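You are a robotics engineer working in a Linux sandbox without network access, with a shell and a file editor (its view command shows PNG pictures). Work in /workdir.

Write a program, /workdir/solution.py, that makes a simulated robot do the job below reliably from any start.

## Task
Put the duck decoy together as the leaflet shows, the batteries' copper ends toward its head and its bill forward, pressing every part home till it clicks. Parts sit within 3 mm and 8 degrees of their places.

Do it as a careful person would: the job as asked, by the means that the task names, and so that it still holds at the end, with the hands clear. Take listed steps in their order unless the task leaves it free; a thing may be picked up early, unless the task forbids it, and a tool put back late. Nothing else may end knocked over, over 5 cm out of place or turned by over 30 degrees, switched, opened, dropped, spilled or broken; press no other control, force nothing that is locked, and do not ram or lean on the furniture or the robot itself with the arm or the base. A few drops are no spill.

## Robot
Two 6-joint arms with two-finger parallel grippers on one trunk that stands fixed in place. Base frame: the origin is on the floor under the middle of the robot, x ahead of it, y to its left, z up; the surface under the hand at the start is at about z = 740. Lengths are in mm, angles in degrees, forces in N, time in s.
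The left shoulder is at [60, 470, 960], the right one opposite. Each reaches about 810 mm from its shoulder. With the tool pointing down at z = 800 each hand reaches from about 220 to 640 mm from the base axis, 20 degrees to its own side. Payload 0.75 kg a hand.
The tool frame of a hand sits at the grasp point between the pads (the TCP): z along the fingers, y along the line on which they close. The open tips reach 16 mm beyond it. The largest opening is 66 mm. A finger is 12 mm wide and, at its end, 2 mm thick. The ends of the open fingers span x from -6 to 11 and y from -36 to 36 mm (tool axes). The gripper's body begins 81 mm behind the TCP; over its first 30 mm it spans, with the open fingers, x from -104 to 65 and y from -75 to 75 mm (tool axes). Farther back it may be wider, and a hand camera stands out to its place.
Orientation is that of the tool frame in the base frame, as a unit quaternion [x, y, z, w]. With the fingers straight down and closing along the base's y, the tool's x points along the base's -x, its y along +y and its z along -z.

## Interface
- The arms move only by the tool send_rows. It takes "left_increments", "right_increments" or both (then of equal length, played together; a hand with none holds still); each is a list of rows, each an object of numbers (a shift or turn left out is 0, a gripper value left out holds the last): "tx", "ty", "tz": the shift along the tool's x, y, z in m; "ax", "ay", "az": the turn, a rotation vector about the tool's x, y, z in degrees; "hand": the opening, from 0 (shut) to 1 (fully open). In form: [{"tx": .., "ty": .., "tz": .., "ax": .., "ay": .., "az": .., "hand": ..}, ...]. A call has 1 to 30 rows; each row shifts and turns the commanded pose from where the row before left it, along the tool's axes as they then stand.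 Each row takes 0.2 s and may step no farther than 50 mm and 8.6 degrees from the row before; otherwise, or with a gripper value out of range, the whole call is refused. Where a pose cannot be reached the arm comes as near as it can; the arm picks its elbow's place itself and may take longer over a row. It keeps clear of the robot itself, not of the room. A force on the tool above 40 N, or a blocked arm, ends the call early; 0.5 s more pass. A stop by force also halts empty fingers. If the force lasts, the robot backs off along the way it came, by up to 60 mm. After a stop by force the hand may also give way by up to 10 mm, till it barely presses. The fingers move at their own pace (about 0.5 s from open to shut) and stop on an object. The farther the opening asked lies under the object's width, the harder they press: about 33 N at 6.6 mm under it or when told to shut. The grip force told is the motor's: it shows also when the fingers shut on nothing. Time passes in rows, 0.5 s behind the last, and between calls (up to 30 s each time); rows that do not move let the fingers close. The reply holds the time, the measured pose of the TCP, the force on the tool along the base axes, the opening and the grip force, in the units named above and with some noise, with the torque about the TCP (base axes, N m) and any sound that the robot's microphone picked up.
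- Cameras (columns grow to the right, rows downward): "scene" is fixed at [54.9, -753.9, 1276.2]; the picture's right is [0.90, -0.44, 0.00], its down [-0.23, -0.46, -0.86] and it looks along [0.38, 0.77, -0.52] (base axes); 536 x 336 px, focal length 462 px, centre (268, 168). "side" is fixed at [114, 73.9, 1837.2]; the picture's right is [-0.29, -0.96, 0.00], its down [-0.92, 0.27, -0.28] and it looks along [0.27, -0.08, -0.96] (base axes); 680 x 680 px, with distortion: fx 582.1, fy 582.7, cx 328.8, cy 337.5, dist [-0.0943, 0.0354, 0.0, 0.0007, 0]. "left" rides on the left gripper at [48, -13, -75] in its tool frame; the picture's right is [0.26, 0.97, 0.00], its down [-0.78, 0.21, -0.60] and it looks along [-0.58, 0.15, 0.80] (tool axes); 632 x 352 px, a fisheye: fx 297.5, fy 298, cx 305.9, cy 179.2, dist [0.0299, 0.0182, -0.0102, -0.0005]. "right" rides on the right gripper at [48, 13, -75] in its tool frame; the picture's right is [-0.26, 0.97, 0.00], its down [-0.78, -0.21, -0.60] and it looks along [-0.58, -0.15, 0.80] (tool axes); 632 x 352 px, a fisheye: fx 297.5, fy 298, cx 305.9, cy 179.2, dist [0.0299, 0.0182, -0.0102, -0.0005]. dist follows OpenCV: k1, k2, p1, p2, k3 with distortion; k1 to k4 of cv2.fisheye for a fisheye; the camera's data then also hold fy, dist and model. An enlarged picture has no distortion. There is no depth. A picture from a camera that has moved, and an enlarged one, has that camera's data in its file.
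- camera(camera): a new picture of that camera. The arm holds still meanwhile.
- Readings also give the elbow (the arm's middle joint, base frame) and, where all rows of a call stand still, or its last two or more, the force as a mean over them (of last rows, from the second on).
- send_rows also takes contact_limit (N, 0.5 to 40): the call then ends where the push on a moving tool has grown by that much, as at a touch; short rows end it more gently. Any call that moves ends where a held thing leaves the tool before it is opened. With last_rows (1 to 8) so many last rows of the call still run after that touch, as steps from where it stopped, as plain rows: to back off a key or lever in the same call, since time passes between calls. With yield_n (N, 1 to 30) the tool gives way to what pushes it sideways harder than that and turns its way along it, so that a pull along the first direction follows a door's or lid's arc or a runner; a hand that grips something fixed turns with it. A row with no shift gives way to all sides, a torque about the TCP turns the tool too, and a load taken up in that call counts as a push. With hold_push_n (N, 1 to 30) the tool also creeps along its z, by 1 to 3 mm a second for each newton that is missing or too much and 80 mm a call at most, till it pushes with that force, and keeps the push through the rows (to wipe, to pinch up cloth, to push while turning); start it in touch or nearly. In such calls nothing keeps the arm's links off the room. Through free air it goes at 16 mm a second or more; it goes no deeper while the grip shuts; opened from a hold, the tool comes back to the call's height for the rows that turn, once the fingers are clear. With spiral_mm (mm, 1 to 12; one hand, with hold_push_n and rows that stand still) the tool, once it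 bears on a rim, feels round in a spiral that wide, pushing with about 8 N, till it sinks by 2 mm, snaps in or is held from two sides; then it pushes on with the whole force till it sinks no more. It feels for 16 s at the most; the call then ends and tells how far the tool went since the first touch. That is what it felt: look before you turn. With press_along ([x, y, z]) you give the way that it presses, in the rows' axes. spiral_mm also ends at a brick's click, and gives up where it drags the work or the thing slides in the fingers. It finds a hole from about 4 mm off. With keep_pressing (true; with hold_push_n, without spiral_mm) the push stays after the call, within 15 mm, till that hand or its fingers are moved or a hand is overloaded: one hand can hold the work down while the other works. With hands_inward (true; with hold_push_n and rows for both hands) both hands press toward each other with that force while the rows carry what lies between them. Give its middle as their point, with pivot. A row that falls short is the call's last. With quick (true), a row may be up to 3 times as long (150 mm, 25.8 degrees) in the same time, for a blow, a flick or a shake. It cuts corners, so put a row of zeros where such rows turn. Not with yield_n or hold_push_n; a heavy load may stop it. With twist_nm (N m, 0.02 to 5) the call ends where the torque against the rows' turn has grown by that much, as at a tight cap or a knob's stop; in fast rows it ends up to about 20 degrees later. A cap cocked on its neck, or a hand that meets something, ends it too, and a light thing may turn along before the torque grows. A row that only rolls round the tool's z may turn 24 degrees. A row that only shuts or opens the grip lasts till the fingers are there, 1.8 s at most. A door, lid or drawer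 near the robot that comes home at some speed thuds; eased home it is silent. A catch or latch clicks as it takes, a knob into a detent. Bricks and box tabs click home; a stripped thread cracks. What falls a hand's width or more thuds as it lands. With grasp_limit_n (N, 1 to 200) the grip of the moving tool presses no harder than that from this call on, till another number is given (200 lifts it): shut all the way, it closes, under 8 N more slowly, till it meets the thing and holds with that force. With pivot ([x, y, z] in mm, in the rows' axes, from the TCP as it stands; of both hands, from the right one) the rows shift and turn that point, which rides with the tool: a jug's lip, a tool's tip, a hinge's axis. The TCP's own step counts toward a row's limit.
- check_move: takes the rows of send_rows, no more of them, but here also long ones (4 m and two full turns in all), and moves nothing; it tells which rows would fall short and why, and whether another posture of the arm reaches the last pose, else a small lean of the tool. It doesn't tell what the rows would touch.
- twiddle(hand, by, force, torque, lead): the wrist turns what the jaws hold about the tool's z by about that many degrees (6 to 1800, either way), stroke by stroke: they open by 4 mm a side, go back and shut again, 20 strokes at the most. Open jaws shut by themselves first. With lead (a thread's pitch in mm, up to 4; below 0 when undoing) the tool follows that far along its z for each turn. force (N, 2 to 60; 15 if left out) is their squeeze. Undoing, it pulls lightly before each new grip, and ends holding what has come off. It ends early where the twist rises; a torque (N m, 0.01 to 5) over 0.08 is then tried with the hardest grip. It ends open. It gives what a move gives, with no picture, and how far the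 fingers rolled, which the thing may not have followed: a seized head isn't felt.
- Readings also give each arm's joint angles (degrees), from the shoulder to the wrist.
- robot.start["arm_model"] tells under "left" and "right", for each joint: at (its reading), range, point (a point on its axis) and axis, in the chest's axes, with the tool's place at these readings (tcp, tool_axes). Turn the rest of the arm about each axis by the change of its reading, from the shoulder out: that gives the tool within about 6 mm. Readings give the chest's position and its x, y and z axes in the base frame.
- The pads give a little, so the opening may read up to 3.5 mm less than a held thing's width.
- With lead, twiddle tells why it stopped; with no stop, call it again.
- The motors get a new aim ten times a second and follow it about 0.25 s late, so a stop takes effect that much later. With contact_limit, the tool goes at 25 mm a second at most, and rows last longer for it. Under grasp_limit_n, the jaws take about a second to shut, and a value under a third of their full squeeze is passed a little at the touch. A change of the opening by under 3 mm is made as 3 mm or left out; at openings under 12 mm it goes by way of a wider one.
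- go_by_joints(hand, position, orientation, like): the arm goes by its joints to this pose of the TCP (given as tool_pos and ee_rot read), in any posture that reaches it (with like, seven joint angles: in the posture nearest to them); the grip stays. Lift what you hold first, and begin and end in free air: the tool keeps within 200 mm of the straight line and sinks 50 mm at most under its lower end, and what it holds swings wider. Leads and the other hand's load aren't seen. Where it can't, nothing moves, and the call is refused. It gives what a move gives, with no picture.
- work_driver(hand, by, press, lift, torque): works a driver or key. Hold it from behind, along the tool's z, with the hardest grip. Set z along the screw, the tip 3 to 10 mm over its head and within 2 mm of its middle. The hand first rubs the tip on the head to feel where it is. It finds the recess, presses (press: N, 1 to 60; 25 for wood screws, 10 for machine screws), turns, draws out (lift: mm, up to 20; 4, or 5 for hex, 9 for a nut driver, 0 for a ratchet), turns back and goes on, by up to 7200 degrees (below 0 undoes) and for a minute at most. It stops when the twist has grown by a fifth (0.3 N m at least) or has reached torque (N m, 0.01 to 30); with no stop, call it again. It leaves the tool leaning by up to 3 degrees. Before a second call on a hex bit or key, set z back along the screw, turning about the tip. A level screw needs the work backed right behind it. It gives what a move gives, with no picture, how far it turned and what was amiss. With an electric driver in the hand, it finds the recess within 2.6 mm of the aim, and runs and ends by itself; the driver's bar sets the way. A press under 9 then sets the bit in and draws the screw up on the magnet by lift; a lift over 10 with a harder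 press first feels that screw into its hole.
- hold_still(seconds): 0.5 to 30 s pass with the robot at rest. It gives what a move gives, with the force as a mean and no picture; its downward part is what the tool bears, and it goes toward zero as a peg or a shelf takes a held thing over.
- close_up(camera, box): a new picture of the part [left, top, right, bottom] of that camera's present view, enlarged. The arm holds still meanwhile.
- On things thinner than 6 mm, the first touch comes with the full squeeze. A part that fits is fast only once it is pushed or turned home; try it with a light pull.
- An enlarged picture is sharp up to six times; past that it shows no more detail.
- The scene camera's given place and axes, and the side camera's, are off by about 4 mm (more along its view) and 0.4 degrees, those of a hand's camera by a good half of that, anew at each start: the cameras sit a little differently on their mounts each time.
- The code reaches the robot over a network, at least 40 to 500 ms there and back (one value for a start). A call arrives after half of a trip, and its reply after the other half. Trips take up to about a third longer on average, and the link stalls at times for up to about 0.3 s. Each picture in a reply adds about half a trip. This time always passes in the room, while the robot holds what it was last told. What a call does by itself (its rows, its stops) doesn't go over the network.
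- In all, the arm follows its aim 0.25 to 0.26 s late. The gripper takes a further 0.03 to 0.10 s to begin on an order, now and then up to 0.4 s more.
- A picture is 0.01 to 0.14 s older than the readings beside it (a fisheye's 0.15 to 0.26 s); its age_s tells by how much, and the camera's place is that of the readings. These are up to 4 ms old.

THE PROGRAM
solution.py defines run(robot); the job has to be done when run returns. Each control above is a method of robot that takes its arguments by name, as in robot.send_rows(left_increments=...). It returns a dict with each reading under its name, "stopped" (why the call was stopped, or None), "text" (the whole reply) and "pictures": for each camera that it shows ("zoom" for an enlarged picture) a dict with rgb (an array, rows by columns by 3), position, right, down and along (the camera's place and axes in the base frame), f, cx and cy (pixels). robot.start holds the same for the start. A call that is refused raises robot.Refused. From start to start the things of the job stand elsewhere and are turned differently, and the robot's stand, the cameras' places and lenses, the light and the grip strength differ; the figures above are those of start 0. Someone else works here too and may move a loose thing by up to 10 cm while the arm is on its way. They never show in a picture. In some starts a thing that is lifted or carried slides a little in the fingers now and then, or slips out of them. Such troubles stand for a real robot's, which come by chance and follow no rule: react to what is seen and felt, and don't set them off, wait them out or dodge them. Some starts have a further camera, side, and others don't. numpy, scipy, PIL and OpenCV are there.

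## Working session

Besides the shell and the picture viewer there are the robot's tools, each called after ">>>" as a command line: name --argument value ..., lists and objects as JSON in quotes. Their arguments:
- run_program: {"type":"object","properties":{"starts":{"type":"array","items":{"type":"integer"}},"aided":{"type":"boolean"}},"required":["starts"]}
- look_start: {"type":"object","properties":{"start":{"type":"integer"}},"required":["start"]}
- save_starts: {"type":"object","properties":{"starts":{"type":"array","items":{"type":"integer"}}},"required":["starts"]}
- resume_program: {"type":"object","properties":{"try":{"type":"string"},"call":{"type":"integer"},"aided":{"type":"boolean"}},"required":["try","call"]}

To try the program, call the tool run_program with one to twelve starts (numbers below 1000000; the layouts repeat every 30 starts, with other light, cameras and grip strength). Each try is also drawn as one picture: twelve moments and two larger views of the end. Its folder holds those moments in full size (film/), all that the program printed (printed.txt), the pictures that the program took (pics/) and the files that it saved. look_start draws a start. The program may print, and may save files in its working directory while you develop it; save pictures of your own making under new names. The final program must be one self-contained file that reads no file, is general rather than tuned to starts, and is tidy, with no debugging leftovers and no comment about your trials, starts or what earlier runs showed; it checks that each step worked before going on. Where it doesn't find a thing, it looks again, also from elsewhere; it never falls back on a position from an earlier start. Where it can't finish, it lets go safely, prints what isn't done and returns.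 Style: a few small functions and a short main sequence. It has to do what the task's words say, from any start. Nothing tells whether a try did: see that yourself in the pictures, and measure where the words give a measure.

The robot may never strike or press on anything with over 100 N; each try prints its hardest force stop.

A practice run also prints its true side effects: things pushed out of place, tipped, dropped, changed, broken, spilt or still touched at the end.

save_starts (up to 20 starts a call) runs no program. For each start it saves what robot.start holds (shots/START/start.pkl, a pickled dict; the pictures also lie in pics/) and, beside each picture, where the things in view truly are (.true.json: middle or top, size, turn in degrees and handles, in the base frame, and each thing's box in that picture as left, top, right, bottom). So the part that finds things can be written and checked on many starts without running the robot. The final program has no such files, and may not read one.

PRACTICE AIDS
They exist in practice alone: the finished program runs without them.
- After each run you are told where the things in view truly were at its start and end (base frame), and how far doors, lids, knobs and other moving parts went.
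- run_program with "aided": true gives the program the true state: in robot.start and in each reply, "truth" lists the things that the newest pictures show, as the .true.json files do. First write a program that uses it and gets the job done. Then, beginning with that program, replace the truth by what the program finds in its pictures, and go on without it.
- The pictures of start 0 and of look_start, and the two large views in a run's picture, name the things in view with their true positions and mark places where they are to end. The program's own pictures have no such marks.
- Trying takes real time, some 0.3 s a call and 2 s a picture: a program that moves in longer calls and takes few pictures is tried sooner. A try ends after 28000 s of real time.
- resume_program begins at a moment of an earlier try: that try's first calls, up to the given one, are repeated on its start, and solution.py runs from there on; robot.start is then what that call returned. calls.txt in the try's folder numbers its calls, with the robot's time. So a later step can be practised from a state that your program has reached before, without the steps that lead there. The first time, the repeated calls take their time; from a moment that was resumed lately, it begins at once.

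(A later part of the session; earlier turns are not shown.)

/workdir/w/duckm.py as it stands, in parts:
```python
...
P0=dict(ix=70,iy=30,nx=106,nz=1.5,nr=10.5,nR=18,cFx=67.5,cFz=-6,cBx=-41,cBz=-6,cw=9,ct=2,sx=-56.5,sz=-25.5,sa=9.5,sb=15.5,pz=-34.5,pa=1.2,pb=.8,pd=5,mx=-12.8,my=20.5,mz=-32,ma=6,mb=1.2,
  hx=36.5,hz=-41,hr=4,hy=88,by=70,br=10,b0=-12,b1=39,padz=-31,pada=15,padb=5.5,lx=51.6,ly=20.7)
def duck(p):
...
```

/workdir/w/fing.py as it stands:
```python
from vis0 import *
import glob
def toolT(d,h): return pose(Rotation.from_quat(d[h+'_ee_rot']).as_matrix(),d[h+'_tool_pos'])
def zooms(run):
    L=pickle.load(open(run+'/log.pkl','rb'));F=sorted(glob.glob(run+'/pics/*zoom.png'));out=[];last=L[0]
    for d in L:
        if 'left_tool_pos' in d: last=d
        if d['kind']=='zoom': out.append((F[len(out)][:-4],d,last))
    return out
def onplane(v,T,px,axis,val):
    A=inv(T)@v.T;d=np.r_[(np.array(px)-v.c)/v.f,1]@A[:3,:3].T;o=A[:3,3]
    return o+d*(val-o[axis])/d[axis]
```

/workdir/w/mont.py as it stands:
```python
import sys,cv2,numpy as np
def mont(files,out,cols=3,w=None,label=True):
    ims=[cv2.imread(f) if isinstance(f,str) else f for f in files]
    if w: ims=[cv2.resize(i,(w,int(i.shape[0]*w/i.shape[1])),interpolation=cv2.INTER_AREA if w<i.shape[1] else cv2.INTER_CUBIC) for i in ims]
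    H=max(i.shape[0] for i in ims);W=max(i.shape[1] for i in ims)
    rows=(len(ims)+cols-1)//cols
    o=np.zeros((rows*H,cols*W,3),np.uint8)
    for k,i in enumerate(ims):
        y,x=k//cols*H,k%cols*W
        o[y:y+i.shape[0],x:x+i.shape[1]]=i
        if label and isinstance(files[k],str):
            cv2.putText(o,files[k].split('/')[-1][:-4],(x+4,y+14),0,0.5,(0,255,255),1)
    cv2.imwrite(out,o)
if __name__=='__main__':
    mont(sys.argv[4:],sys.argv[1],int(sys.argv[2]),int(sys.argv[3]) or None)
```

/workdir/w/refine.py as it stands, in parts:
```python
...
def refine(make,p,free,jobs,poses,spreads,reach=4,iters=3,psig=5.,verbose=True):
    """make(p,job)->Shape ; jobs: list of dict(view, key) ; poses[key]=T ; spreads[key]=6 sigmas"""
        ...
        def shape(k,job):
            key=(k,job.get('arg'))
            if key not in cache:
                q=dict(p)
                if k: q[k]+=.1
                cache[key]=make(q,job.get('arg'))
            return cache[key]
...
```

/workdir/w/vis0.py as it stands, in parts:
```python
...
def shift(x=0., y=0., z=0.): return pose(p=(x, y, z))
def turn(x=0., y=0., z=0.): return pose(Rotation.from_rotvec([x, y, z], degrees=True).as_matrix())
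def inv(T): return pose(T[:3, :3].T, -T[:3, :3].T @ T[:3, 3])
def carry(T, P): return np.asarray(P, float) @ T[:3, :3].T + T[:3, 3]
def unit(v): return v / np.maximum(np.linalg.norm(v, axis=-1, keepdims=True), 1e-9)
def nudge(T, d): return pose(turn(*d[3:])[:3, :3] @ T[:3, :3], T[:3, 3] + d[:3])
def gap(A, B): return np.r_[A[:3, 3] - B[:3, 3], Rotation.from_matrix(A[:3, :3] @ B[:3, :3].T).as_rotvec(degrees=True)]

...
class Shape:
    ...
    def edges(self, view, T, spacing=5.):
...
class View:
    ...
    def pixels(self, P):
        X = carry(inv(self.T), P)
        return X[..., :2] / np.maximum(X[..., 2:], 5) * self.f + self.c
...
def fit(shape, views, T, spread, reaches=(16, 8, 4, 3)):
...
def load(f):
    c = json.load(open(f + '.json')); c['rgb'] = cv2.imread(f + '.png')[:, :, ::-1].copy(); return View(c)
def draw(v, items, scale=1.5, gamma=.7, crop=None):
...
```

View /workdir/start0/pics/000_scene.png

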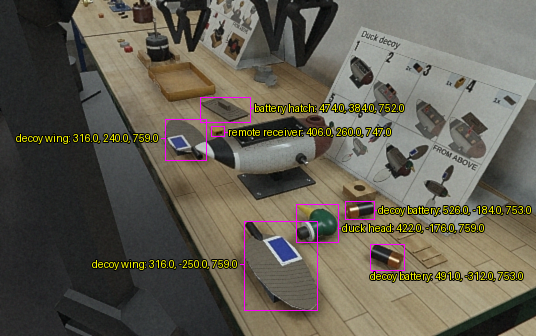

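View /workdir/start0/pics/000_side.png

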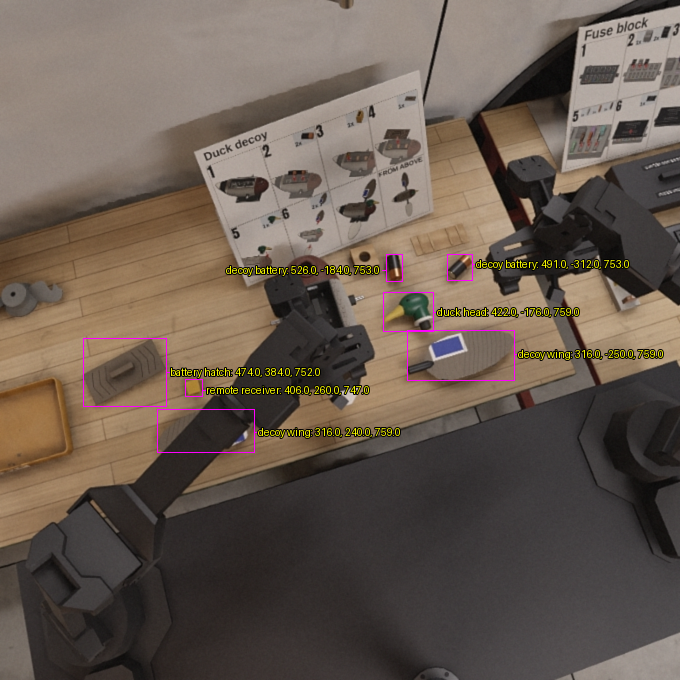

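```bash
cd /workdir; python3 w/mont.py w/a.png 6 300 $(ls runs/010_start4/pics/*zoom.png | sed -n 3,34p); cat runs/010_start4/pics/008_zoom.json; cat shots/4/pics/*side.true.json | head -c 3000
```

```text
{"position": [474.2, -175.4, 1059.2], "right": [0.3978, -0.7754, -0.4903], "down": [-0.8175, -0.5423, 0.1944], "along": [-0.4166, 0.3235, -0.8496], "f": 582.9, "cx": 344.1, "cy": 495.2, "age_s": 0.209}{"time_s": 0.0, "things": [{"name": "decoy battery", "centre": [404.0, -386.0, 753.0], "size": [50.0, 26.0, 26.0], "yaw": -72.0, "tilt": 0, "foot_top_z": [740.0, 766.0], "box": [483, 395, 510, 412]}, {"name": "decoy battery", "centre": [658.0, -395.0, 753.0], "size": [50.0, 26.0, 26.0], "yaw": 173.0, "tilt": 0, "foot_top_z": [740.0, 766.0], "box": [537, 287, 559, 313]}, {"name": "remote receiver", "centre": [459.0, 99.0, 747.0], "size": [14.0, 26.0, 25.0], "yaw": -11.0, "tilt": 90, "foot_top_z": [740.0, 754.0], "box": [286, 270, 303, 288]}, {"name": "battery hatch", "centre": [442.0, 298.0, 752.0], "size": [150.0, 70.0, 25.0], "yaw": 59.0, "tilt": 0, "foot_top_z": [740.0, 765.0], "box": [178, 213, 240, 282]}, {"name": "duck head", "centre": [506.0, -373.0, 756.0], "size": [97.0, 39.0, 78.0], "yaw": 133.0, "tilt": 79, "foot_top_z": [718.0, 794.0], "box": [487, 334, 535, 371]}, {"name": "decoy wing", "centre": [316.0, 190.0, 759.0], "size": [84.0, 16.0, 220.0], "yaw": 0.0, "tilt": 90, "foot_top_z": [751.0, 768.0], "box": [176, 288, 270, 342]}, {"name": "decoy wing", "centre": [316.0, -300.0, 759.0], "size": [84.0, 16.0, 220.0], "yaw": 180.0, "tilt": 90, "foot_top_z": [751.0, 767.0], "box": [387, 394, 491, 454]}, {"name": "scrap tray", "centre": [423.0, 583.0, 755.0], "size": [250.0, 150.0, 30.0], "yaw": -90.0, "tilt": 0, "foot_top_z": [740.0, 770.0], "box": [27, 150, 158,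 252]}, {"name": "brown fuse", "centre": [323.0, -665.0, 762.0], "size": [9.0, 29.0, 34.0], "yaw": 0.0, "tilt": 0, "foot_top_z": [745.0, 779.0], "box": [606, 498, 625, 510]}, {"name": "yellow fuse", "centre": [363.0, -665.0, 762.0], "size": [9.0, 29.0, 34.0], "yaw": 0.0, "tilt": 0, "foot_top_z": [745.0, 779.0], "box": [614, 479, 633, 491]}, {"name": "green fuse", "centre": [403.0, -665.0, 762.0], "size": [9.0, 29.0, 34.0], "yaw": 0.0, "tilt": 0, "foot_top_z": [745.0, 779.0], "box": [620, 460, 640, 472]}, {"name": "orange fuse", "centre": [443.0, -665.0, 762.0], "size": [9.0, 29.0, 34.0], "yaw": 0.0, "tilt": 0, "foot_top_z": [745.0, 779.0], "box": [627, 442, 646, 455]}, {"name": "chipped propeller", "centre": [688.0, 515.0, 757.0], "size": [184.0, 72.0, 34.0], "yaw": -90.0, "tilt": 0, "foot_top_z": [740.0, 774.0], "box": [149, 100, 214, 146]}, {"name": "red fuse", "centre": [483.0, -665.0, 762.0], "size": [9.0, 29.0, 34.0], "yaw": 0.0, "tilt": 0, "foot_top_z": [745.0, 779.0], "box": [634, 424, 654, 436]}, {"name": "white fuse", "centre": [523.0, -665.0, 762.0], "size": [9.0, 29.0, 34.0], "yaw": 0.0, "tilt": 0, "foot_top_z": [745.0, 779.0], "box": [641, 406, 661, 418]}, {"name": "blue fuse", "centre": [563.0, -665.0, 762.0], "size": [9.0, 29.0, 34.0], "yaw": 0.0, "tilt": 0, "foot_top_z": [745.0, 779.0], "box": [648, 388, 666, 401]}]}
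```

View /workdir/w/a.png

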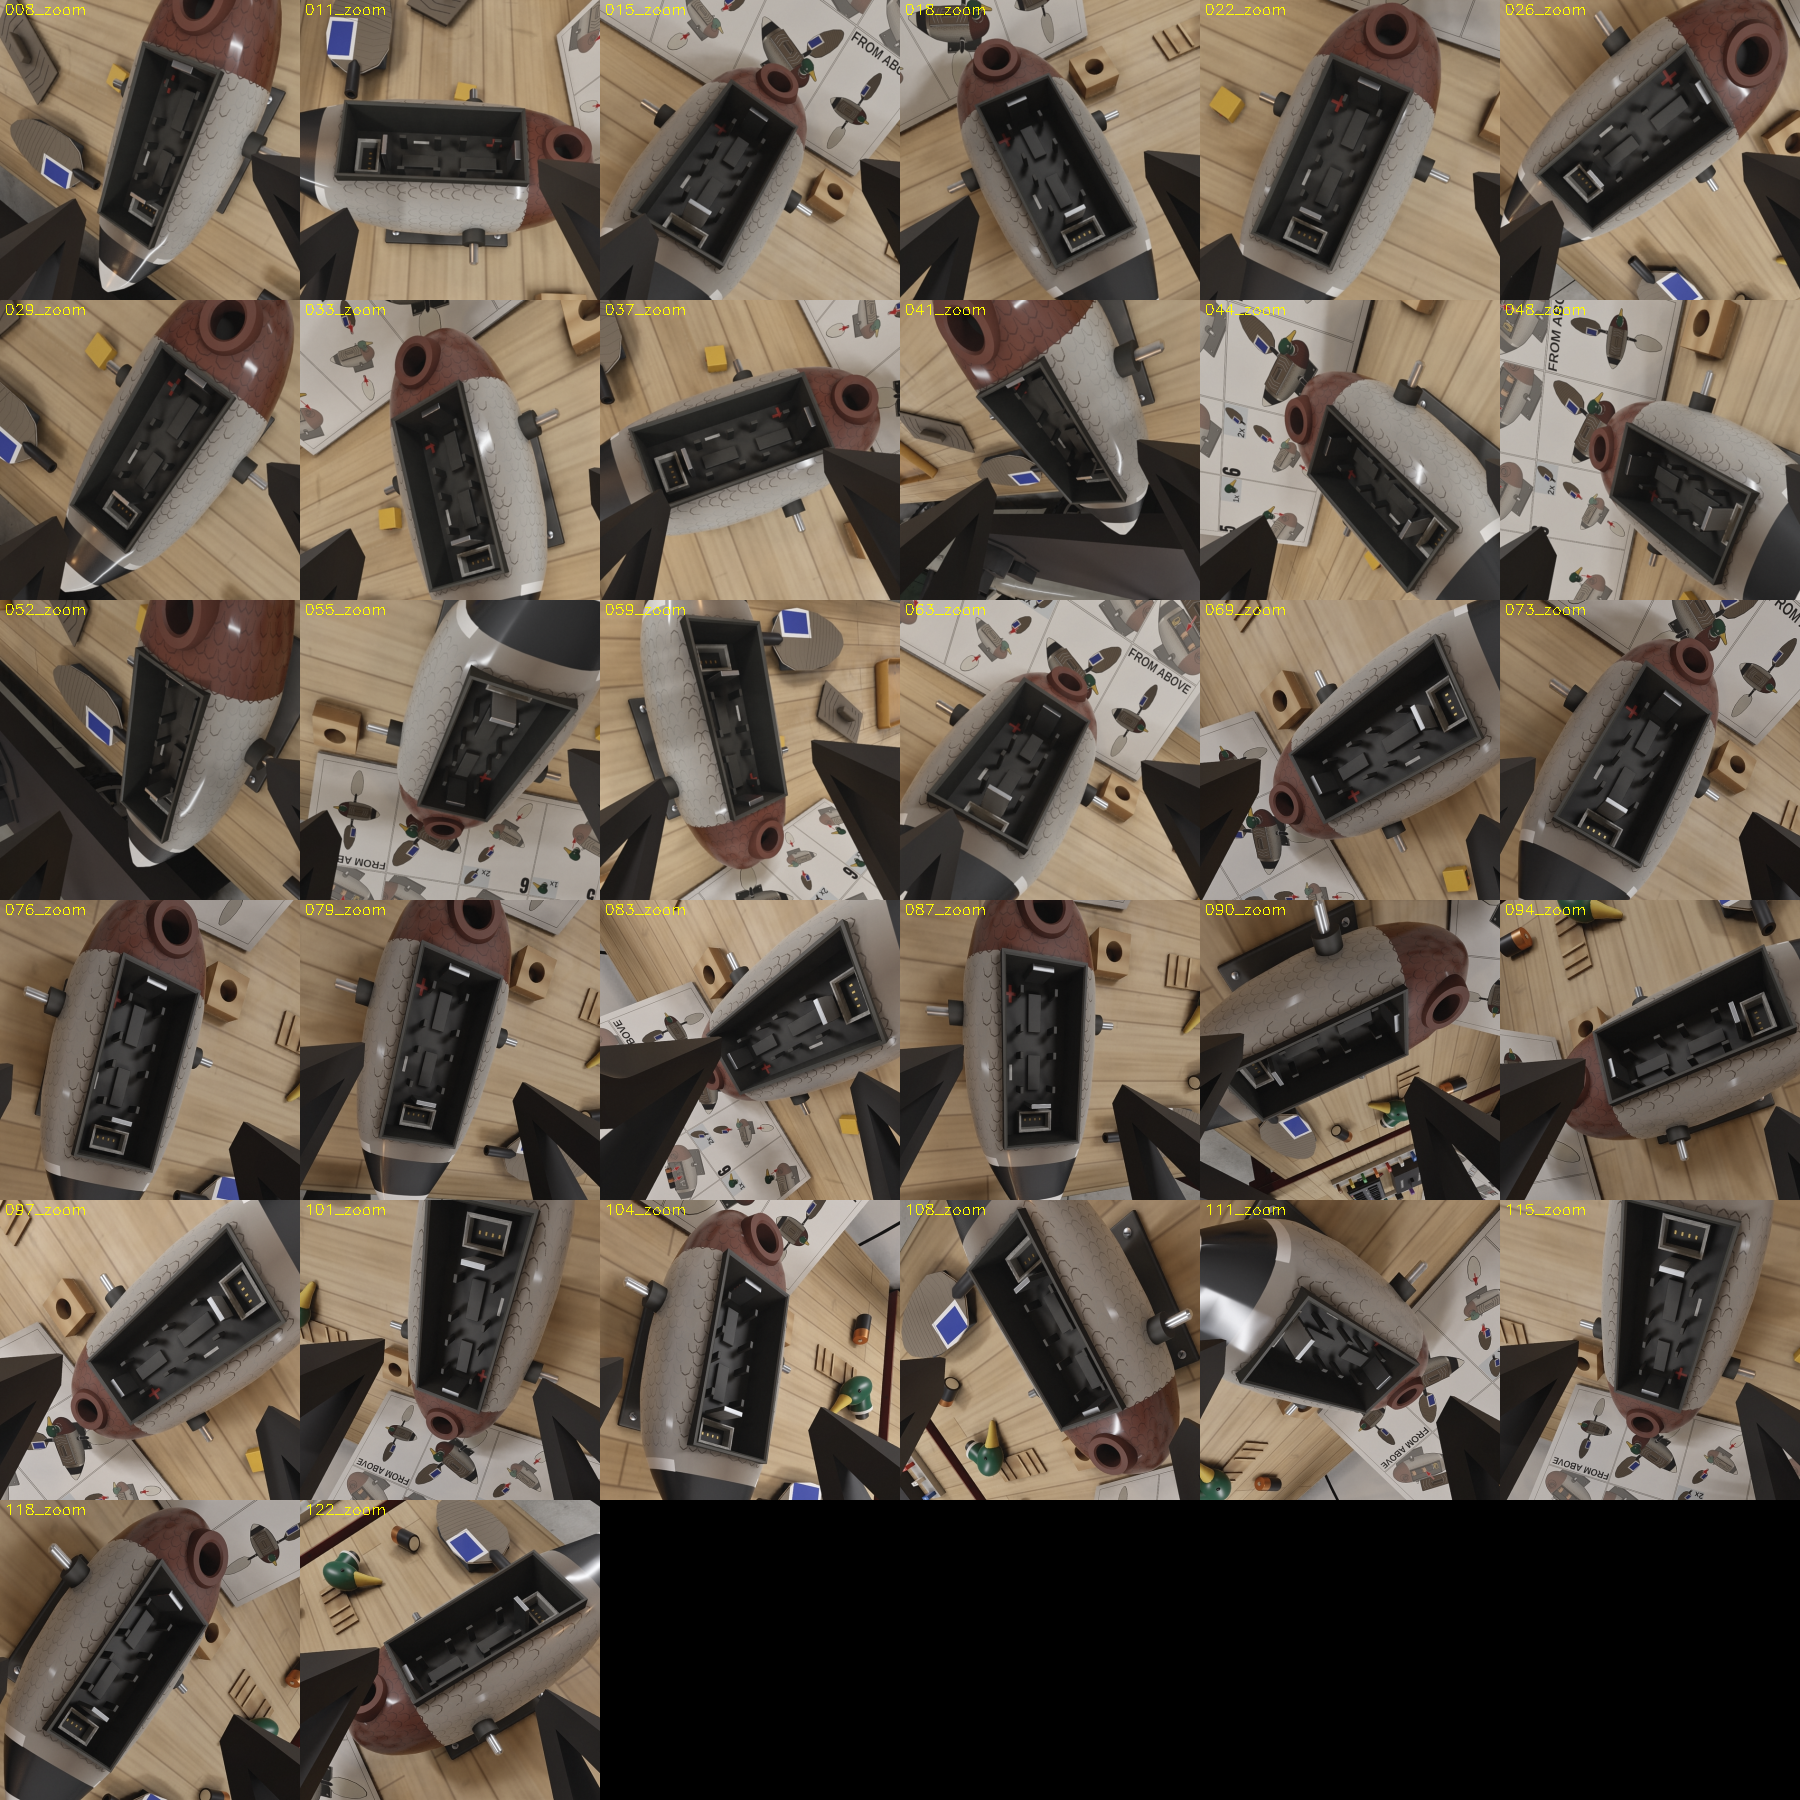

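```bash
cd /workdir/w; cat >> vis0.py <<'EOF'

def search(shape, view, guesses, radius, coarse=4, best=3):
    """Slides each guess over the picture by up to radius pixels; gives the best (score, pose) pairs."""
    small = cv2.GaussianBlur(np.sqrt(view.rgb + 10), (0, 0), max(1., coarse * .35))
    gx, gy = (cv2.Sobel(small, -1, *d, scale=max(1., coarse * .35) / 8) for d in ((1, 0), (0, 1)))
    n, maps, found = int(radius / coarse) + 1, {}, []
    def response(sector, tint):
        if (sector, tint) not in maps:
            g = -(gx * np.cos(sector * np.pi / 8) + gy * np.sin(sector * np.pi / 8)).astype(np.float32)
            along = g @ np.float32(tint) if any(tint) else np.linalg.norm(g, axis=2)
            r = np.maximum(along, 0) ** 2 / (np.sum(gx * gx + gy * gy, axis=2) + .03)
            r = cv2.dilate(r * r, np.ones((coarse + 1, coarse + 1)))[::coarse, ::coarse]
            maps[sector, tint] = np.pad(r - r.mean(), n + 1)
        return maps[sector, tint]
    for T in guesses:
        X, normal, tint = shape.edges(view, T, 2. * coarse)
        if len(X) < 8: continue
        u = np.rint(view.pixels(carry(T, X)) / coarse).astype(int) + 1
        sectors = np.rint(np.arctan2(normal[:, 1], normal[:, 0]) * 8 / np.pi).astype(int) % 16
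        score = sum(response(s, tuple(t))[y:y + 2 * n + 1, x:x + 2 * n + 1] for (x, y), s, t in zip(u, sectors, tint)) / len(X)
        y, x = np.unravel_index(score.argmax(), score.shape)
        found.append((score.max(), T, (np.array([x, y]) - n) * coarse))
    out = []
    for score, T, slide in sorted(found, key=lambda f: -f[0])[:best]:
        a, b = (unit(np.r_[(view.pixels(T[:3, 3]) + s - view.c) / view.f, 1]) for s in (0, slide))
        out.append((score, view.T @ turn(*np.degrees(np.cross(a, b))) @ inv(view.T) @ T))
    return out
EOF
cat > t1.py <<'EOF'
from fing import *
from duckm import *
from mont import mont
import sys,time
S=duck(P0)
res={}
for st in (4,2,7,12):
    Z=zooms(f'../runs/010_start{st}');ims=[]
    for f,d,last in Z:
        v=load(f);D=d['D'];T0=shift(D[0],D[1],872)
        t=time.time()
        G=[]
        ax=unit(T0[:3,3]-v.T[:3,3])
        for a in(-6,-3,0,3,6):
            for s in(-.04,0,.04):
                G.append(nudge(T0,np.r_[(T0[:3,3]-v.T[:3,3])*s,ax*a]))
        hand=d['cam'] in('left','right')
        C=search(S,v,G,v.f*(.16 if hand else .03))
        R=[fit(S,[v],T,[8,8,8,4,4,4]) for s,T in C]
        T,q,cov=max(R,key=lambda r:r[1])
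        print(st,f[-8:],d['cam'],'%.2f'%C[0][0],['%.2f'%r[1] for r in R],np.round(gap(T,T0),1),np.round(np.sqrt(np.diag(cov)),2),'%.1f'%(time.time()-t))
        res[f]=(T,q,cov);ims.append(draw(v,[(S,T)],1))
    mont(ims,f'f{st}.png',6,300)
pickle.dump(res,open('t1.pkl','wb'))
EOF
python3 t1.py
```

```text
4 003_zoom scene 0.63 ['0.70', '0.72', '0.70'] [-11.4  12.6  33.1  -0.9   1.9  -0.8] [1.01 0.82 2.82 0.38 0.39 0.16] 0.4
4 004_zoom side 0.66 ['0.74', '0.69', '0.74'] [-14.8 -11.1  17.2   0.1   0.6   0.2] [0.48 0.21 1.34 0.12 0.15 0.05] 0.9
4 008_zoom right 0.58 ['0.67', '0.67', '0.57'] [ 1.6 -3.3 -9.2  0.8 -3.8  1.7] [0.08 0.14 0.24 0.15 0.18 0.1 ] 0.7
4 011_zoom right 0.60 ['0.72', '0.73', '0.71'] [  4.   -4.6 -11.8   0.6  -3.9   0.9] [0.1  0.11 0.16 0.13 0.14 0.09] 0.7
4 015_zoom right 0.54 ['0.71', '0.71', '0.71'] [-14.3   8.1  -5.3  -2.6  -0.1   3.5] [0.17 0.05 0.26 0.1  0.1  0.05] 0.7
4 018_zoom right 0.58 ['0.68', '0.68', '0.71'] [-5.9  9.9 -2.2 -3.2  1.8  3. ] [0.1  0.08 0.26 0.15 0.13 0.06] 0.7
4 022_zoom right 0.65 ['0.72', '0.72', '0.71'] [-1.8  5.1 -0.2 -0.4 -1.9  3.4] [0.1  0.07 0.29 0.12 0.19 0.05] 0.8
4 026_zoom right 0.59 ['0.75', '0.63', '0.76'] [ 2.8  4.7 -5.8 -0.7 -2.5  3.1] [0.1  0.06 0.17 0.15 0.16 0.04] 0.8
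4 029_zoom right 0.61 ['0.68', '0.69', '0.60'] [ 3.8 -2.5 -4.4  0.8 -4.4  1.9] [0.07 0.1  0.23 0.13 0.17 0.07] 0.7
4 033_zoom right 0.54 ['0.69', '0.69', '0.69'] [-10.6   6.1  -3.5  -0.1  -1.6   3.9] [0.09 0.15 0.29 0.13 0.15 0.08] 0.7
4 037_zoom right 0.65 ['0.71', '0.70', '0.62'] [ 2.1 -2.4 -4.9  0.2 -3.6  1.8] [0.11 0.09 0.2  0.16 0.17 0.07] 0.7
4 041_zoom right 0.52 ['0.60', '0.57', '0.49'] [-0.6 -1.8 -9.2  0.2 -3.   2.4] [0.08 0.14 0.15 0.13 0.09 0.09] 0.7
4 044_zoom right 0.60 ['0.69', '0.68', '0.68'] [-15.3  10.5  -8.6  -0.8  -0.4   4.2] [0.19 0.21 0.28 0.11 0.12 0.1 ] 0.7
4 048_zoom right 0.55 ['0.68', '0.69', '0.68'] [-16.5  11.3  -8.3  -2.    0.8   3.7] [0.28 0.13 0.29 0.1  0.09 0.07] 0.7
4 052_zoom right 0.45 ['0.59', '0.58', '0.58'] [  2.6  -0.7 -15.8   1.1  -3.9   0.9] [0.22 0.26 0.3  0.12 0.11 0.11] 0.7
4 055_zoom right 0.56 ['0.71', '0.70', '0.70'] [-11.9  15.   -0.1  -0.5  -0.6   4.3] [0.26 0.11 0.24 0.1  0.07 0.06] 0.7
4 059_zoom right 0.51 ['0.69', '0.59', '0.68'] [  1.6   1.5 -11.    1.8  -3.6   1.3] [0.12 0.12 0.15 0.13 0.16 0.13] 0.7
4 063_zoom right 0.49 ['0.68', '0.61', '0.68'] [-16.    7.3  -9.5  -3.    0.3   3.2] [0.18 0.05 0.21 0.1  0.08 0.05] 0.8
4 069_zoom left 0.64 ['0.70', '0.70', '0.70'] [-3.6  6.1 -0.8  0.6  1.3  0.2] [0.12 0.08 0.29 0.12 0.11 0.05] 0.7
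4 073_zoom left 0.58 ['0.70', '0.70', '0.69'] [-4.1  1.7  5.8 -0.3 -0.2  0.8] [0.14 0.06 0.27 0.12 0.11 0.05] 0.7
4 076_zoom left 0.64 ['0.69', '0.68', '0.68'] [-0.2  4.5 -0.1 -0.7  0.1  0.5] [0.09 0.11 0.22 0.15 0.16 0.07] 0.7
4 079_zoom left 0.63 ['0.71', '0.71', '0.71'] [-0.8  2.6 -0.9 -0.3  0.3  0.5] [0.14 0.08 0.16 0.16 0.22 0.07] 0.7
4 083_zoom left 0.55 ['0.67', '0.67', '0.67'] [-3.6  3.  -1.6  0.8  0.7  0.4] [0.09 0.06 0.17 0.12 0.1  0.05] 0.7
4 087_zoom left 0.59 ['0.70', '0.67', '0.71'] [-1.   2.7 -1.7 -0.3  0.6  0.2] [0.15 0.09 0.16 0.16 0.23 0.08] 0.6
4 090_zoom left 0.59 ['0.73', '0.73', '0.73'] [-1.2  4.1 -4.1 -0.7  0.3 -0.2] [0.09 0.15 0.16 0.13 0.12 0.09] 0.6
4 094_zoom left 0.58 ['0.68', '0.63', '0.69'] [-7.4  4.2 -5.8 -1.   1.  -0.9] [0.11 0.11 0.19 0.13 0.19 0.11] 0.6
4 097_zoom left 0.65 ['0.73', '0.59', '0.73'] [-3.5  5.9 -0.3  0.8  1.   0.4] [0.08 0.06 0.26 0.11 0.12 0.04] 0.7
4 101_zoom left 0.66 ['0.72', '0.72', '0.73'] [-1.5  6.3 -1.5 -0.8  1.6 -0.3] [0.05 0.08 0.19 0.14 0.13 0.06] 0.7
4 104_zoom left 0.68 ['0.72', '0.72', '0.72'] [ 0.9  1.4  0.9 -1.7 -0.1 -0.1] [0.12 0.17 0.23 0.11 0.12 0.09] 0.7
4 108_zoom left 0.65 ['0.78', '0.78', '0.78'] [-1.1  8.  -6.4 -0.2  0.4 -0. ] [0.08 0.13 0.17 0.11 0.13 0.09] 0.6
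4 111_zoom left 0.62 ['0.70', '0.72', '0.70'] [-4.   4.8  4.6  0.2 -0.5  0.5] [0.27 0.11 0.21 0.09 0.07 0.08] 0.6
4 115_zoom left 0.63 ['0.72', '0.72', '0.72'] [-2.5  5.5 -0.3  0.7  0.7  0.5] [0.06 0.06 0.22 0.12 0.11 0.05] 0.7
4 118_zoom left 0.62 ['0.72', '0.72', '0.72'] [ 0.2  5.  -0.3 -1.1 -0.1  0.3] [0.08 0.13 0.22 0.12 0.14 0.09] 0.7
4 122_zoom left 0.56 ['0.66', '0.65', '0.58'] [-6.2  5.  -6.7 -0.6  1.2 -1.4] [0.1  0.14 0.18 0.13 0.18 0.13] 0.6
2 004_zoom scene 0.68 ['0.75', '0.75', '0.75'] [-3.   0.8 -5.   1.7  0.6  0.5] [0.62 0.23 2.44 0.46 0.43 0.13] 0.3
2 005_zoom side 0.65 ['0.77', '0.79', '0.68'] [ 1.5 -1.9 30.2 -0.4 -1.5  0.3] [0.18 0.13 1.03 0.13 0.17 0.04] 0.8
2 008_zoom right 0.64 ['0.67', '0.68', '0.51'] [ 2.  -3.6 -6.8  1.2  0.3 -1. ] [0.16 0.14 0.3  0.12 0.13 0.07] 0.7
2 012_zoom right 0.58 ['0.71', '0.71', '0.60'] [-0.4  1.2 -8.7  0.9 -1.3 -2. ] [0.08 0.11 0.24 0.16 0.19 0.08] 0.6
2 015_zoom right 0.52 ['0.60', '0.57', '0.59'] [  4.6   0.4 -11.7   0.7  -0.1  -1.2] [0.11 0.22 0.24 0.12 0.15 0.12] 0.8
2 019_zoom right 0.60 ['0.69', '0.69', '0.69'] [ -1.8  -1.8 -11.9   0.3  -0.5  -2.2] [0.07 0.11 0.21 0.15 0.15 0.07] 0.7
2 022_zoom right 0.60 ['0.62', '0.62', '0.49'] [ -2.5  -1.9 -14.   -0.6   0.   -1.9] [0.07 0.16 0.2  0.13 0.12 0.09] 0.7
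2 026_zoom right 0.62 ['0.66', '0.65', '0.66'] [-9.2  2.8 -6.5  1.1  0.4  0.5] [0.13 0.07 0.21 0.11 0.1  0.05] 0.7
2 030_zoom right 0.60 ['0.68', '0.68', '0.67'] [ 0.9 -0.7 -8.9  0.6 -0.2 -1.1] [0.05 0.12 0.17 0.11 0.13 0.09] 0.7
2 033_zoom right 0.58 ['0.66', '0.67', '0.67'] [-3.9  5.7 -1.   0.9 -0.9 -0.5] [0.16 0.06 0.29 0.12 0.12 0.05] 0.7
2 037_zoom right 0.55 ['0.66', '0.66', '0.61'] [ -6.2  -5.8 -17.5   0.    1.1  -0.3] [0.12 0.22 0.25 0.11 0.14 0.12] 0.7
2 041_zoom right 0.64 ['0.66', '0.65', '0.65'] [-7.8  3.5 -4.   1.4  0.8  0.5] [0.19 0.12 0.33 0.11 0.12 0.06] 0.7
2 045_zoom right 0.66 ['0.74', '0.74', '0.74'] [ 1.  -2.2 -8.5  0.3  0.5 -2. ] [0.1  0.07 0.26 0.13 0.2  0.05] 0.7
2 048_zoom right 0.63 ['0.69', '0.69', '0.53'] [ 3.4  1.5 -6.4  1.2 -0.4 -0.6] [0.14 0.21 0.27 0.1  0.13 0.11] 0.7
2 052_zoom right 0.60 ['0.69', '0.70', '0.69'] [ 0.6 -3.  -9.2  1.2 -0.2 -1.4] [0.07 0.11 0.24 0.14 0.13 0.07] 0.7
2 055_zoom right 0.56 ['0.65', '0.65', '0.65'] [ -2.1  -2.8 -17.2  -0.8   0.9  -1.5] [0.08 0.19 0.22 0.13 0.14 0.11] 0.7
2 059_zoom right 0.55 ['0.65', '0.65', '0.69'] [-1.9  1.  -3.1  0.7 -0.8 -0.9] [0.18 0.05 0.19 0.1  0.07 0.06] 0.7
2 062_zoom right 0.57 ['0.70', '0.70', '0.62'] [ -1.1  -2.1 -12.    0.6  -0.1  -1.9] [0.09 0.1  0.21 0.16 0.16 0.07] 0.7
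2 069_zoom left 0.66 ['0.73', '0.73', '0.73'] [-3.9  6.5 -4.   2.4  1.1  0.6] [0.14 0.06 0.2  0.15 0.2  0.05] 0.7
2 072_zoom left 0.60 ['0.67', '0.68', '0.68'] [-6.1  9.6 -5.6  1.4  2.3 -0.1] [0.12 0.07 0.27 0.13 0.12 0.05] 0.7
2 076_zoom left 0.65 ['0.66', '0.67', '0.67'] [-13.2   2.6  -6.7  -0.1   1.6  -1.6] [0.07 0.23 0.2  0.1  0.11 0.11] 0.6
2 080_zoom left 0.53 ['0.61', '0.60', '0.60'] [-9.7  9.  -2.2 -0.2  1.  -0.6] [0.1  0.14 0.26 0.14 0.13 0.07] 0.7
2 083_zoom left 0.62 ['0.70', '0.71', '0.70'] [-1.8  5.5  5.6  1.3  0.3  1.7] [0.13 0.08 0.26 0.11 0.11 0.05] 0.7
2 087_zoom left 0.57 ['0.67', '0.67', '0.67'] [-5.2  7.6 -7.8  0.5  1.9 -0.4] [0.1  0.1  0.21 0.14 0.11 0.07] 0.7
2 090_zoom left 0.60 ['0.71', '0.71', '0.71'] [-3.3  9.8 -3.5  1.7  2.3  0.7] [0.11 0.05 0.27 0.12 0.13 0.05] 0.7
2 094_zoom left 0.58 ['0.72', '0.73', '0.52'] [-11.2  -0.6  -3.6  -1.3   1.5  -1.8] [0.08 0.17 0.19 0.13 0.14 0.11] 0.6
2 098_zoom left 0.63 ['0.64', '0.65', '0.66'] [-1.1  4.8  3.2  1.3  0.3  2. ] [0.2  0.14 0.28 0.11 0.12 0.08] 0.7
2 101_zoom left 0.60 ['0.70', '0.70', '0.70'] [-0.3  7.5 -1.7  1.   0.9  0.8] [0.16 0.07 0.2  0.15 0.27 0.05] 0.7
2 105_zoom left 0.50 ['0.63', '0.62', '0.63'] [-10.    6.5  -2.7  -0.6   1.5  -1.8] [0.17 0.21 0.21 0.12 0.11 0.11] 0.6
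2 108_zoom left 0.61 ['0.71', '0.71', '0.71'] [-6.  10.2 -2.5  1.9  2.6  0.4] [0.09 0.06 0.27 0.14 0.2  0.05] 0.7
2 112_zoom left 0.53 ['0.67', '0.66', '0.67'] [2.  8.1 1.1 0.8 0.7 1. ] [0.11 0.06 0.24 0.13 0.13 0.05] 0.7
2 115_zoom left 0.64 ['0.66', '0.67', '0.66'] [-8.2  4.9 -7.5  0.6  2.5 -0.7] [0.09 0.1  0.25 0.16 0.17 0.06] 0.8
2 119_zoom left 0.65 ['0.75', '0.75', '0.75'] [-12.7   0.5  -2.2  -1.4   1.2  -1.7] [0.07 0.16 0.18 0.13 0.11 0.09] 0.6
2 122_zoom left 0.62 ['0.67', '0.67', '0.68'] [-3.6 10.8 -0.8  1.3  0.2  0.2] [0.12 0.06 0.15 0.16 0.2  0.06] 0.7
7 004_zoom scene 0.64 ['0.84', '0.83', '0.82'] [-3.8 -2.4  8.6  0.  -1.6 -0.1] [0.22 0.18 2.05 0.36 0.44 0.11] 0.4
7 005_zoom side 0.69 ['0.70', '0.70', '0.70'] [-7.  10.4 11.9 -2.  -1.   0.4] [0.77 1.01 1.52 0.13 0.13 0.09] 0.8
7 009_zoom right 0.56 ['0.71', '0.71', '0.71'] [-15.8   5.2  -9.8   1.9   2.8  -0.2] [0.19 0.05 0.28 0.1  0.09 0.05] 0.7
7 012_zoom right 0.49 ['0.71', '0.71', '0.71'] [-1.1  2.5  4.2  2.1  0.3 -1.7] [0.08 0.06 0.17 0.13 0.15 0.05] 0.7
7 016_zoom right 0.53 ['0.69', '0.69', '0.69'] [ 0.6  0.9  5.5  3.  -0.3 -2.6] [0.11 0.08 0.15 0.13 0.19 0.08] 0.8
7 019_zoom right 0.43 ['0.62', '0.62', '0.59'] [ 2.9  1.2  4.3  2.4  0.6 -2. ] [0.08 0.09 0.18 0.14 0.13 0.06] 0.8
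7 023_zoom right 0.44 ['0.64', '0.65', '0.65'] [ 0.4  3.5  5.   2.3  0.7 -2.1] [0.08 0.22 0.14 0.13 0.08 0.1 ] 0.8
7 026_zoom right 0.52 ['0.71', '0.70', '0.71'] [-11.1  -3.2  -5.3   2.4   3.1  -1. ] [0.1  0.09 0.22 0.12 0.14 0.06] 0.8
7 031_zoom right 0.58 ['0.67', '0.67', '0.67'] [-13.    6.1  -1.1   1.7   2.3  -0.7] [0.11 0.07 0.34 0.12 0.14 0.04] 0.7
7 035_zoom right 0.55 ['0.75', '0.75', '0.75'] [-10.5  -1.8  -7.1   1.8   3.7  -1.2] [0.08 0.06 0.22 0.13 0.15 0.05] 0.7
7 038_zoom right 0.53 ['0.67', '0.66', '0.67'] [-16.   -0.7  -8.7   1.5   2.7  -0.9] [0.15 0.07 0.3  0.12 0.13 0.05] 0.7
7 042_zoom right 0.50 ['0.65', '0.64', '0.55'] [ 0.6  1.6  9.8  3.  -1.1 -1.9] [0.14 0.14 0.24 0.11 0.1  0.06] 0.8
7 045_zoom right 0.56 ['0.70', '0.70', '0.70'] [-12.8   3.6  -3.8   2.4   2.2  -0.7] [0.19 0.05 0.22 0.09 0.07 0.05] 0.8
7 049_zoom right 0.49 ['0.60', '0.60', '0.61'] [ 0.5  5.2  7.   2.8  0.7 -2. ] [0.08 0.22 0.16 0.13 0.09 0.1 ] 0.8
7 053_zoom right 0.52 ['0.71', '0.71', '0.71'] [ 2.7 -5.2  1.4  3.   1.2 -2.4] [0.08 0.17 0.17 0.12 0.11 0.1 ] 0.7
7 056_zoom right 0.59 ['0.73', '0.73', '0.72'] [-8.2  7.5 -2.3  3.4  1.9 -0.6] [0.08 0.07 0.26 0.12 0.19 0.06] 0.7
7 060_zoom right 0.57 ['0.69', '0.69', '0.69'] [-11.9   2.4  -9.3   0.7   2.1  -0.7] [0.1  0.13 0.26 0.14 0.15 0.08] 0.7
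7 064_zoom right 0.51 ['0.74', '0.74', '0.74'] [ 4.2 -5.1  0.8  3.2  0.9 -2.6] [0.1  0.09 0.14 0.13 0.14 0.09] 0.8
7 070_zoom left 0.54 ['0.67', '0.60', '0.67'] [-5.9 -4.1  0.  -2.6  0.7  0.6] [0.12 0.09 0.17 0.17 0.17 0.06] 0.8
7 074_zoom left 0.61 ['0.69', '0.69', '0.69'] [ 7.3 -5.4  7.5 -3.8  0.3  0.7] [0.08 0.19 0.22 0.11 0.13 0.1 ] 0.7
7 078_zoom left 0.54 ['0.75', '0.76', '0.76'] [-1.3 -2.   2.7 -2.9  0.7  0.4] [0.09 0.17 0.16 0.13 0.11 0.09] 0.7
7 081_zoom left 0.54 ['0.62', '0.68', '0.68'] [-11.9  -1.4  -8.   -1.1   3.6  -0.9] [0.11 0.05 0.23 0.11 0.11 0.05] 0.7
7 085_zoom left 0.49 ['0.66', '0.66', '0.57'] [13.9  5.   6.  -3.7  0.7  1.6] [0.1  0.25 0.21 0.12 0.13 0.14] 0.6
7 088_zoom left 0.62 ['0.64', '0.75', '0.75'] [-11.   -1.9  -5.6  -2.4   3.3  -0.7] [0.08 0.07 0.21 0.12 0.1  0.05] 0.8
7 092_zoom left 0.56 ['0.68', '0.57', '0.69'] [-10.6  -3.1 -10.2  -0.    3.    0.1] [0.1  0.08 0.24 0.12 0.15 0.06] 0.8
7 096_zoom left 0.60 ['0.76', '0.76', '0.76'] [-10.2  -3.9  -2.9  -1.8   2.1   0.2] [0.06 0.05 0.19 0.11 0.12 0.04] 0.7
7 099_zoom left 0.54 ['0.59', '0.59', '0.63'] [ 2.5 -6.4  9.3 -4.  -0.5  1.1] [0.07 0.13 0.24 0.14 0.13 0.07] 0.7
7 103_zoom left 0.55 ['0.66', '0.66', '0.66'] [-7.6 -8.3  6.4 -4.5  1.1 -0.3] [0.09 0.1  0.2  0.15 0.16 0.07] 0.8
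7 106_zoom left 0.55 ['0.66', '0.66', '0.60'] [-18.4   4.8 -10.3  -0.3   3.9  -0.6] [0.21 0.11 0.32 0.1  0.1  0.07] 0.7
7 110_zoom left 0.50 ['0.68', '0.68', '0.68'] [-1.6 -6.7  7.5 -4.3  0.4  0.9] [0.1  0.09 0.17 0.15 0.17 0.07] 0.7
7 113_zoom left 0.57 ['0.66', '0.65', '0.66'] [-7.1 -0.8 -0.4 -2.8  0.9  0.6] [0.15 0.14 0.23 0.13 0.1  0.08] 0.7
7 117_zoom left 0.52 ['0.72', '0.71', '0.72'] [ 5.   0.4  4.3 -3.2 -0.7  2.2] [0.09 0.09 0.14 0.14 0.11 0.07] 0.7
7 120_zoom left 0.51 ['0.63', '0.63', '0.63'] [ 0.1 -0.8  3.7 -3.4  0.3  1.4] [0.09 0.1  0.17 0.15 0.14 0.07] 0.8
7 123_zoom left 0.56 ['0.72', '0.76', '0.72'] [ 2.2  0.3  0.3 -3.6  0.3  1.1] [0.12 0.22 0.19 0.1  0.11 0.12] 0.7
12 004_zoom scene 0.62 ['0.88', '0.89', '0.82'] [-24.6  20.   11.8  -0.7   1.   -1.8] [2.27 3.1  1.72 0.28 0.21 0.4 ] 0.3
12 005_zoom side 0.67 ['0.63', '0.62', '0.63'] [-10.1   2.5  13.5  -0.8   1.3  -0.3] [0.32 0.24 1.   0.14 0.17 0.06] 0.9
12 008_zoom right 0.58 ['0.65', '0.66', '0.64'] [-11.7   4.1  -3.1  -1.3   0.2   4.2] [0.2  0.16 0.25 0.09 0.1  0.09] 0.7
12 012_zoom right 0.49 ['0.63', '0.63', '0.63'] [-7.   3.7 -3.4  0.4 -1.5  4. ] [0.13 0.19 0.25 0.1  0.14 0.1 ] 0.8
12 016_zoom right 0.62 ['0.73', '0.65', '0.73'] [-0.3  2.  -0.9  1.3 -2.4  2.7] [0.09 0.1  0.22 0.13 0.16 0.07] 0.7
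12 019_zoom right 0.50 ['0.69', '0.70', '0.69'] [-4.6  0.3 -1.8  0.  -3.1  2.3] [0.15 0.24 0.22 0.1  0.11 0.11] 0.7
12 023_zoom right 0.57 ['0.75', '0.75', '0.75'] [-7.3  3.1 -2.8 -0.2 -0.6  3.9] [0.08 0.12 0.22 0.12 0.14 0.08] 0.7
12 027_zoom right 0.62 ['0.72', '0.72', '0.72'] [-3.3  3.9 -0.1  0.4 -1.5  3.2] [0.1  0.09 0.23 0.12 0.11 0.06] 0.7
12 030_zoom right 0.54 ['0.74', '0.74', '0.74'] [-9.6  9.1  1.1 -1.2 -0.8  3.6] [0.23 0.06 0.22 0.08 0.06 0.05] 0.7
12 034_zoom right 0.53 ['0.69', '0.69', '0.69'] [-5.9  5.2 -3.5  1.5 -2.   3.8] [0.13 0.27 0.26 0.1  0.13 0.12] 0.7
12 037_zoom right 0.54 ['0.68', '0.69', '0.68'] [-8.1  4.7  0.2 -0.3 -2.1  3.1] [0.15 0.1  0.19 0.11 0.08 0.06] 0.7
12 041_zoom right 0.59 ['0.73', '0.73', '0.50'] [-7.6  4.6 -4.4 -1.   0.7  3.9] [0.11 0.11 0.23 0.11 0.12 0.07] 0.7
12 045_zoom right 0.62 ['0.74', '0.74', '0.61'] [-2.7  0.8 -2.9  0.7 -2.7  2.6] [0.09 0.1  0.16 0.12 0.13 0.08] 0.8
12 048_zoom right 0.55 ['0.68', '0.67', '0.67'] [-9.9  4.6 -5.6 -0.9  0.1  3.7] [0.18 0.16 0.28 0.11 0.12 0.08] 0.7
12 052_zoom right 0.48 ['0.64', '0.64', '0.63'] [-10.1   4.8  -3.3  -1.1  -0.5   4. ] [0.25 0.16 0.21 0.1  0.09 0.09] 0.7
12 055_zoom right 0.59 ['0.66', '0.67', '0.66'] [-13.3   6.9  -4.4  -1.    0.1   4.1] [0.29 0.2  0.31 0.1  0.09 0.08] 0.7
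12 059_zoom right 0.63 ['0.73', '0.71', '0.74'] [-6.5 -3.9 -3.9 -1.  -2.8  2.9] [0.1  0.26 0.16 0.1  0.09 0.1 ] 0.7
12 063_zoom right 0.51 ['0.71', '0.72', '0.72'] [-1.6  1.8 -3.3  0.9 -3.3  2.3] [0.15 0.2  0.22 0.09 0.11 0.11] 0.7
12 069_zoom left 0.65 ['0.64', '0.68', '0.64'] [-6.6  9.6 -8.5  0.5  3.8  3.8] [0.07 0.09 0.3  0.14 0.16 0.05] 0.7
12 072_zoom left 0.56 ['0.68', '0.68', '0.68'] [ 1.5  0.6  2.2 -1.5 -1.5  4. ] [0.14 0.05 0.24 0.12 0.13 0.05] 0.7
12 076_zoom left 0.52 ['0.69', '0.68', '0.68'] [ 0.7  0.9 -7.4 -1.3  0.6  4. ] [0.11 0.12 0.16 0.14 0.14 0.1 ] 0.7
12 080_zoom left 0.48 ['0.66', '0.67', '0.60'] [-6.5  2.  -2.  -1.8 -1.5  4.1] [0.2  0.18 0.21 0.09 0.1  0.1 ] 0.7
12 083_zoom left 0.54 ['0.71', '0.74', '0.74'] [-3.3  5.1 -0.5 -1.2 -0.7  4.2] [0.2  0.07 0.18 0.11 0.07 0.06] 0.7
12 087_zoom left 0.57 ['0.70', '0.70', '0.70'] [-3.4 -7.2  1.6 -3.6 -1.3  2.2] [0.19 0.08 0.24 0.1  0.09 0.05] 0.7
12 091_zoom left 0.58 ['0.72', '0.72', '0.72'] [-5.4  4.  -4.8  0.8 -0.   5. ] [0.06 0.08 0.22 0.12 0.13 0.06] 0.7
12 094_zoom left 0.60 ['0.67', '0.67', '0.61'] [ -9.8   6.1 -16.2   1.3   4.3   1.6] [0.08 0.19 0.19 0.12 0.12 0.1 ] 0.6
12 098_zoom left 0.60 ['0.74', '0.74', '0.68'] [-10.7  -7.8  -2.2  -2.3   3.2   0.8] [0.11 0.29 0.18 0.11 0.09 0.11] 0.6
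12 101_zoom left 0.54 ['0.61', '0.61', '0.61'] [-6.3 -0.5 -6.3 -0.2  1.8  4.1] [0.07 0.1  0.22 0.17 0.15 0.06] 0.7
12 105_zoom left 0.68 ['0.77', '0.61', '0.77'] [ -7.2   4.3 -14.7  -1.7   3.3   2.7] [0.11 0.17 0.28 0.12 0.12 0.08] 0.7
12 108_zoom left 0.58 ['0.74', '0.73', '0.74'] [-10.1   2.9  -5.7   0.2   1.9   4. ] [0.11 0.07 0.22 0.15 0.21 0.05] 0.8
12 112_zoom left 0.62 ['0.73', '0.66', '0.73'] [-0.6  9.5 -1.7 -0.1  0.7  4.7] [0.13 0.06 0.28 0.11 0.12 0.05] 0.8
12 115_zoom left 0.57 ['0.71', '0.71', '0.71'] [-7.6  3.8 -2.1 -1.9  0.3  3.9] [0.23 0.09 0.26 0.09 0.08 0.06] 0.8
12 119_zoom left 0.66 ['0.69', '0.69', '0.59'] [-7.8  6.8 -7.8 -0.2  3.2  3.5] [0.1  0.08 0.3  0.13 0.14 0.05] 0.8
12 122_zoom left 0.64 ['0.66', '0.71', '0.72'] [ -9.5   3.3 -15.2  -1.5   3.4   2.1] [0.27 0.26 0.33 0.11 0.1  0.1 ] 0.7
```

```bash
cd /workdir/w; cat > t2.py <<'EOF'
from fing import *
from duckm import *
from refine import refine
res=pickle.load(open('t1.pkl','rb'))
jobs=[];poses={};spreads={}
for st in (4,2,7,12):
    for f,d,last in zooms(f'../runs/010_start{st}')[2::2]:
        jobs.append(dict(view=load(f),key=f));poses[f]=res[f][0];spreads[f]=[30,30,30,10,10,10]
free=[k for k in P0 if k not in('ix',)]
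p,poses=refine(lambda q,a:duck(q),P0,free,jobs,poses,spreads,reach=3,iters=2)
pickle.dump(p,open('duckp.pkl','wb'))
S=duck(p)
from mont import mont
mont([draw(j['view'],[(S,poses[j['key']])],1.5) for j in (jobs[1],jobs[2],jobs[10],jobs[14])],'a.png',2)
EOF
time python3 t2.py
```

```text
it 0 rms 0.86 w 0.55 step 1.41
it 1 rms 0.70 w 0.63 step 0.78
iy=30.48, nx=105.70, nz=1.87, nr=10.72, nR=18.31, cFx=67.40, cFz=-7.04, cBx=-39.95, cBz=-6.59, cw=8.79, ct=2.05, sx=-56.26, sz=-23.55, sa=9.77, sb=15.71, pz=-33.02, pa=1.15, pb=0.74, pd=4.93, mx=-12.41, my=20.84, mz=-32.89, ma=6.55, mb=1.37, hx=36.49, hz=-40.93, hr=3.84, hy=87.94, by=70.66, br=9.73, b0=-11.87, b1=39.50, padz=-29.80, pada=15.59, padb=5.65, lx=53.79, ly=20.92
real	0m42.686s
user	0m55.647s
sys	0m0.528s
```

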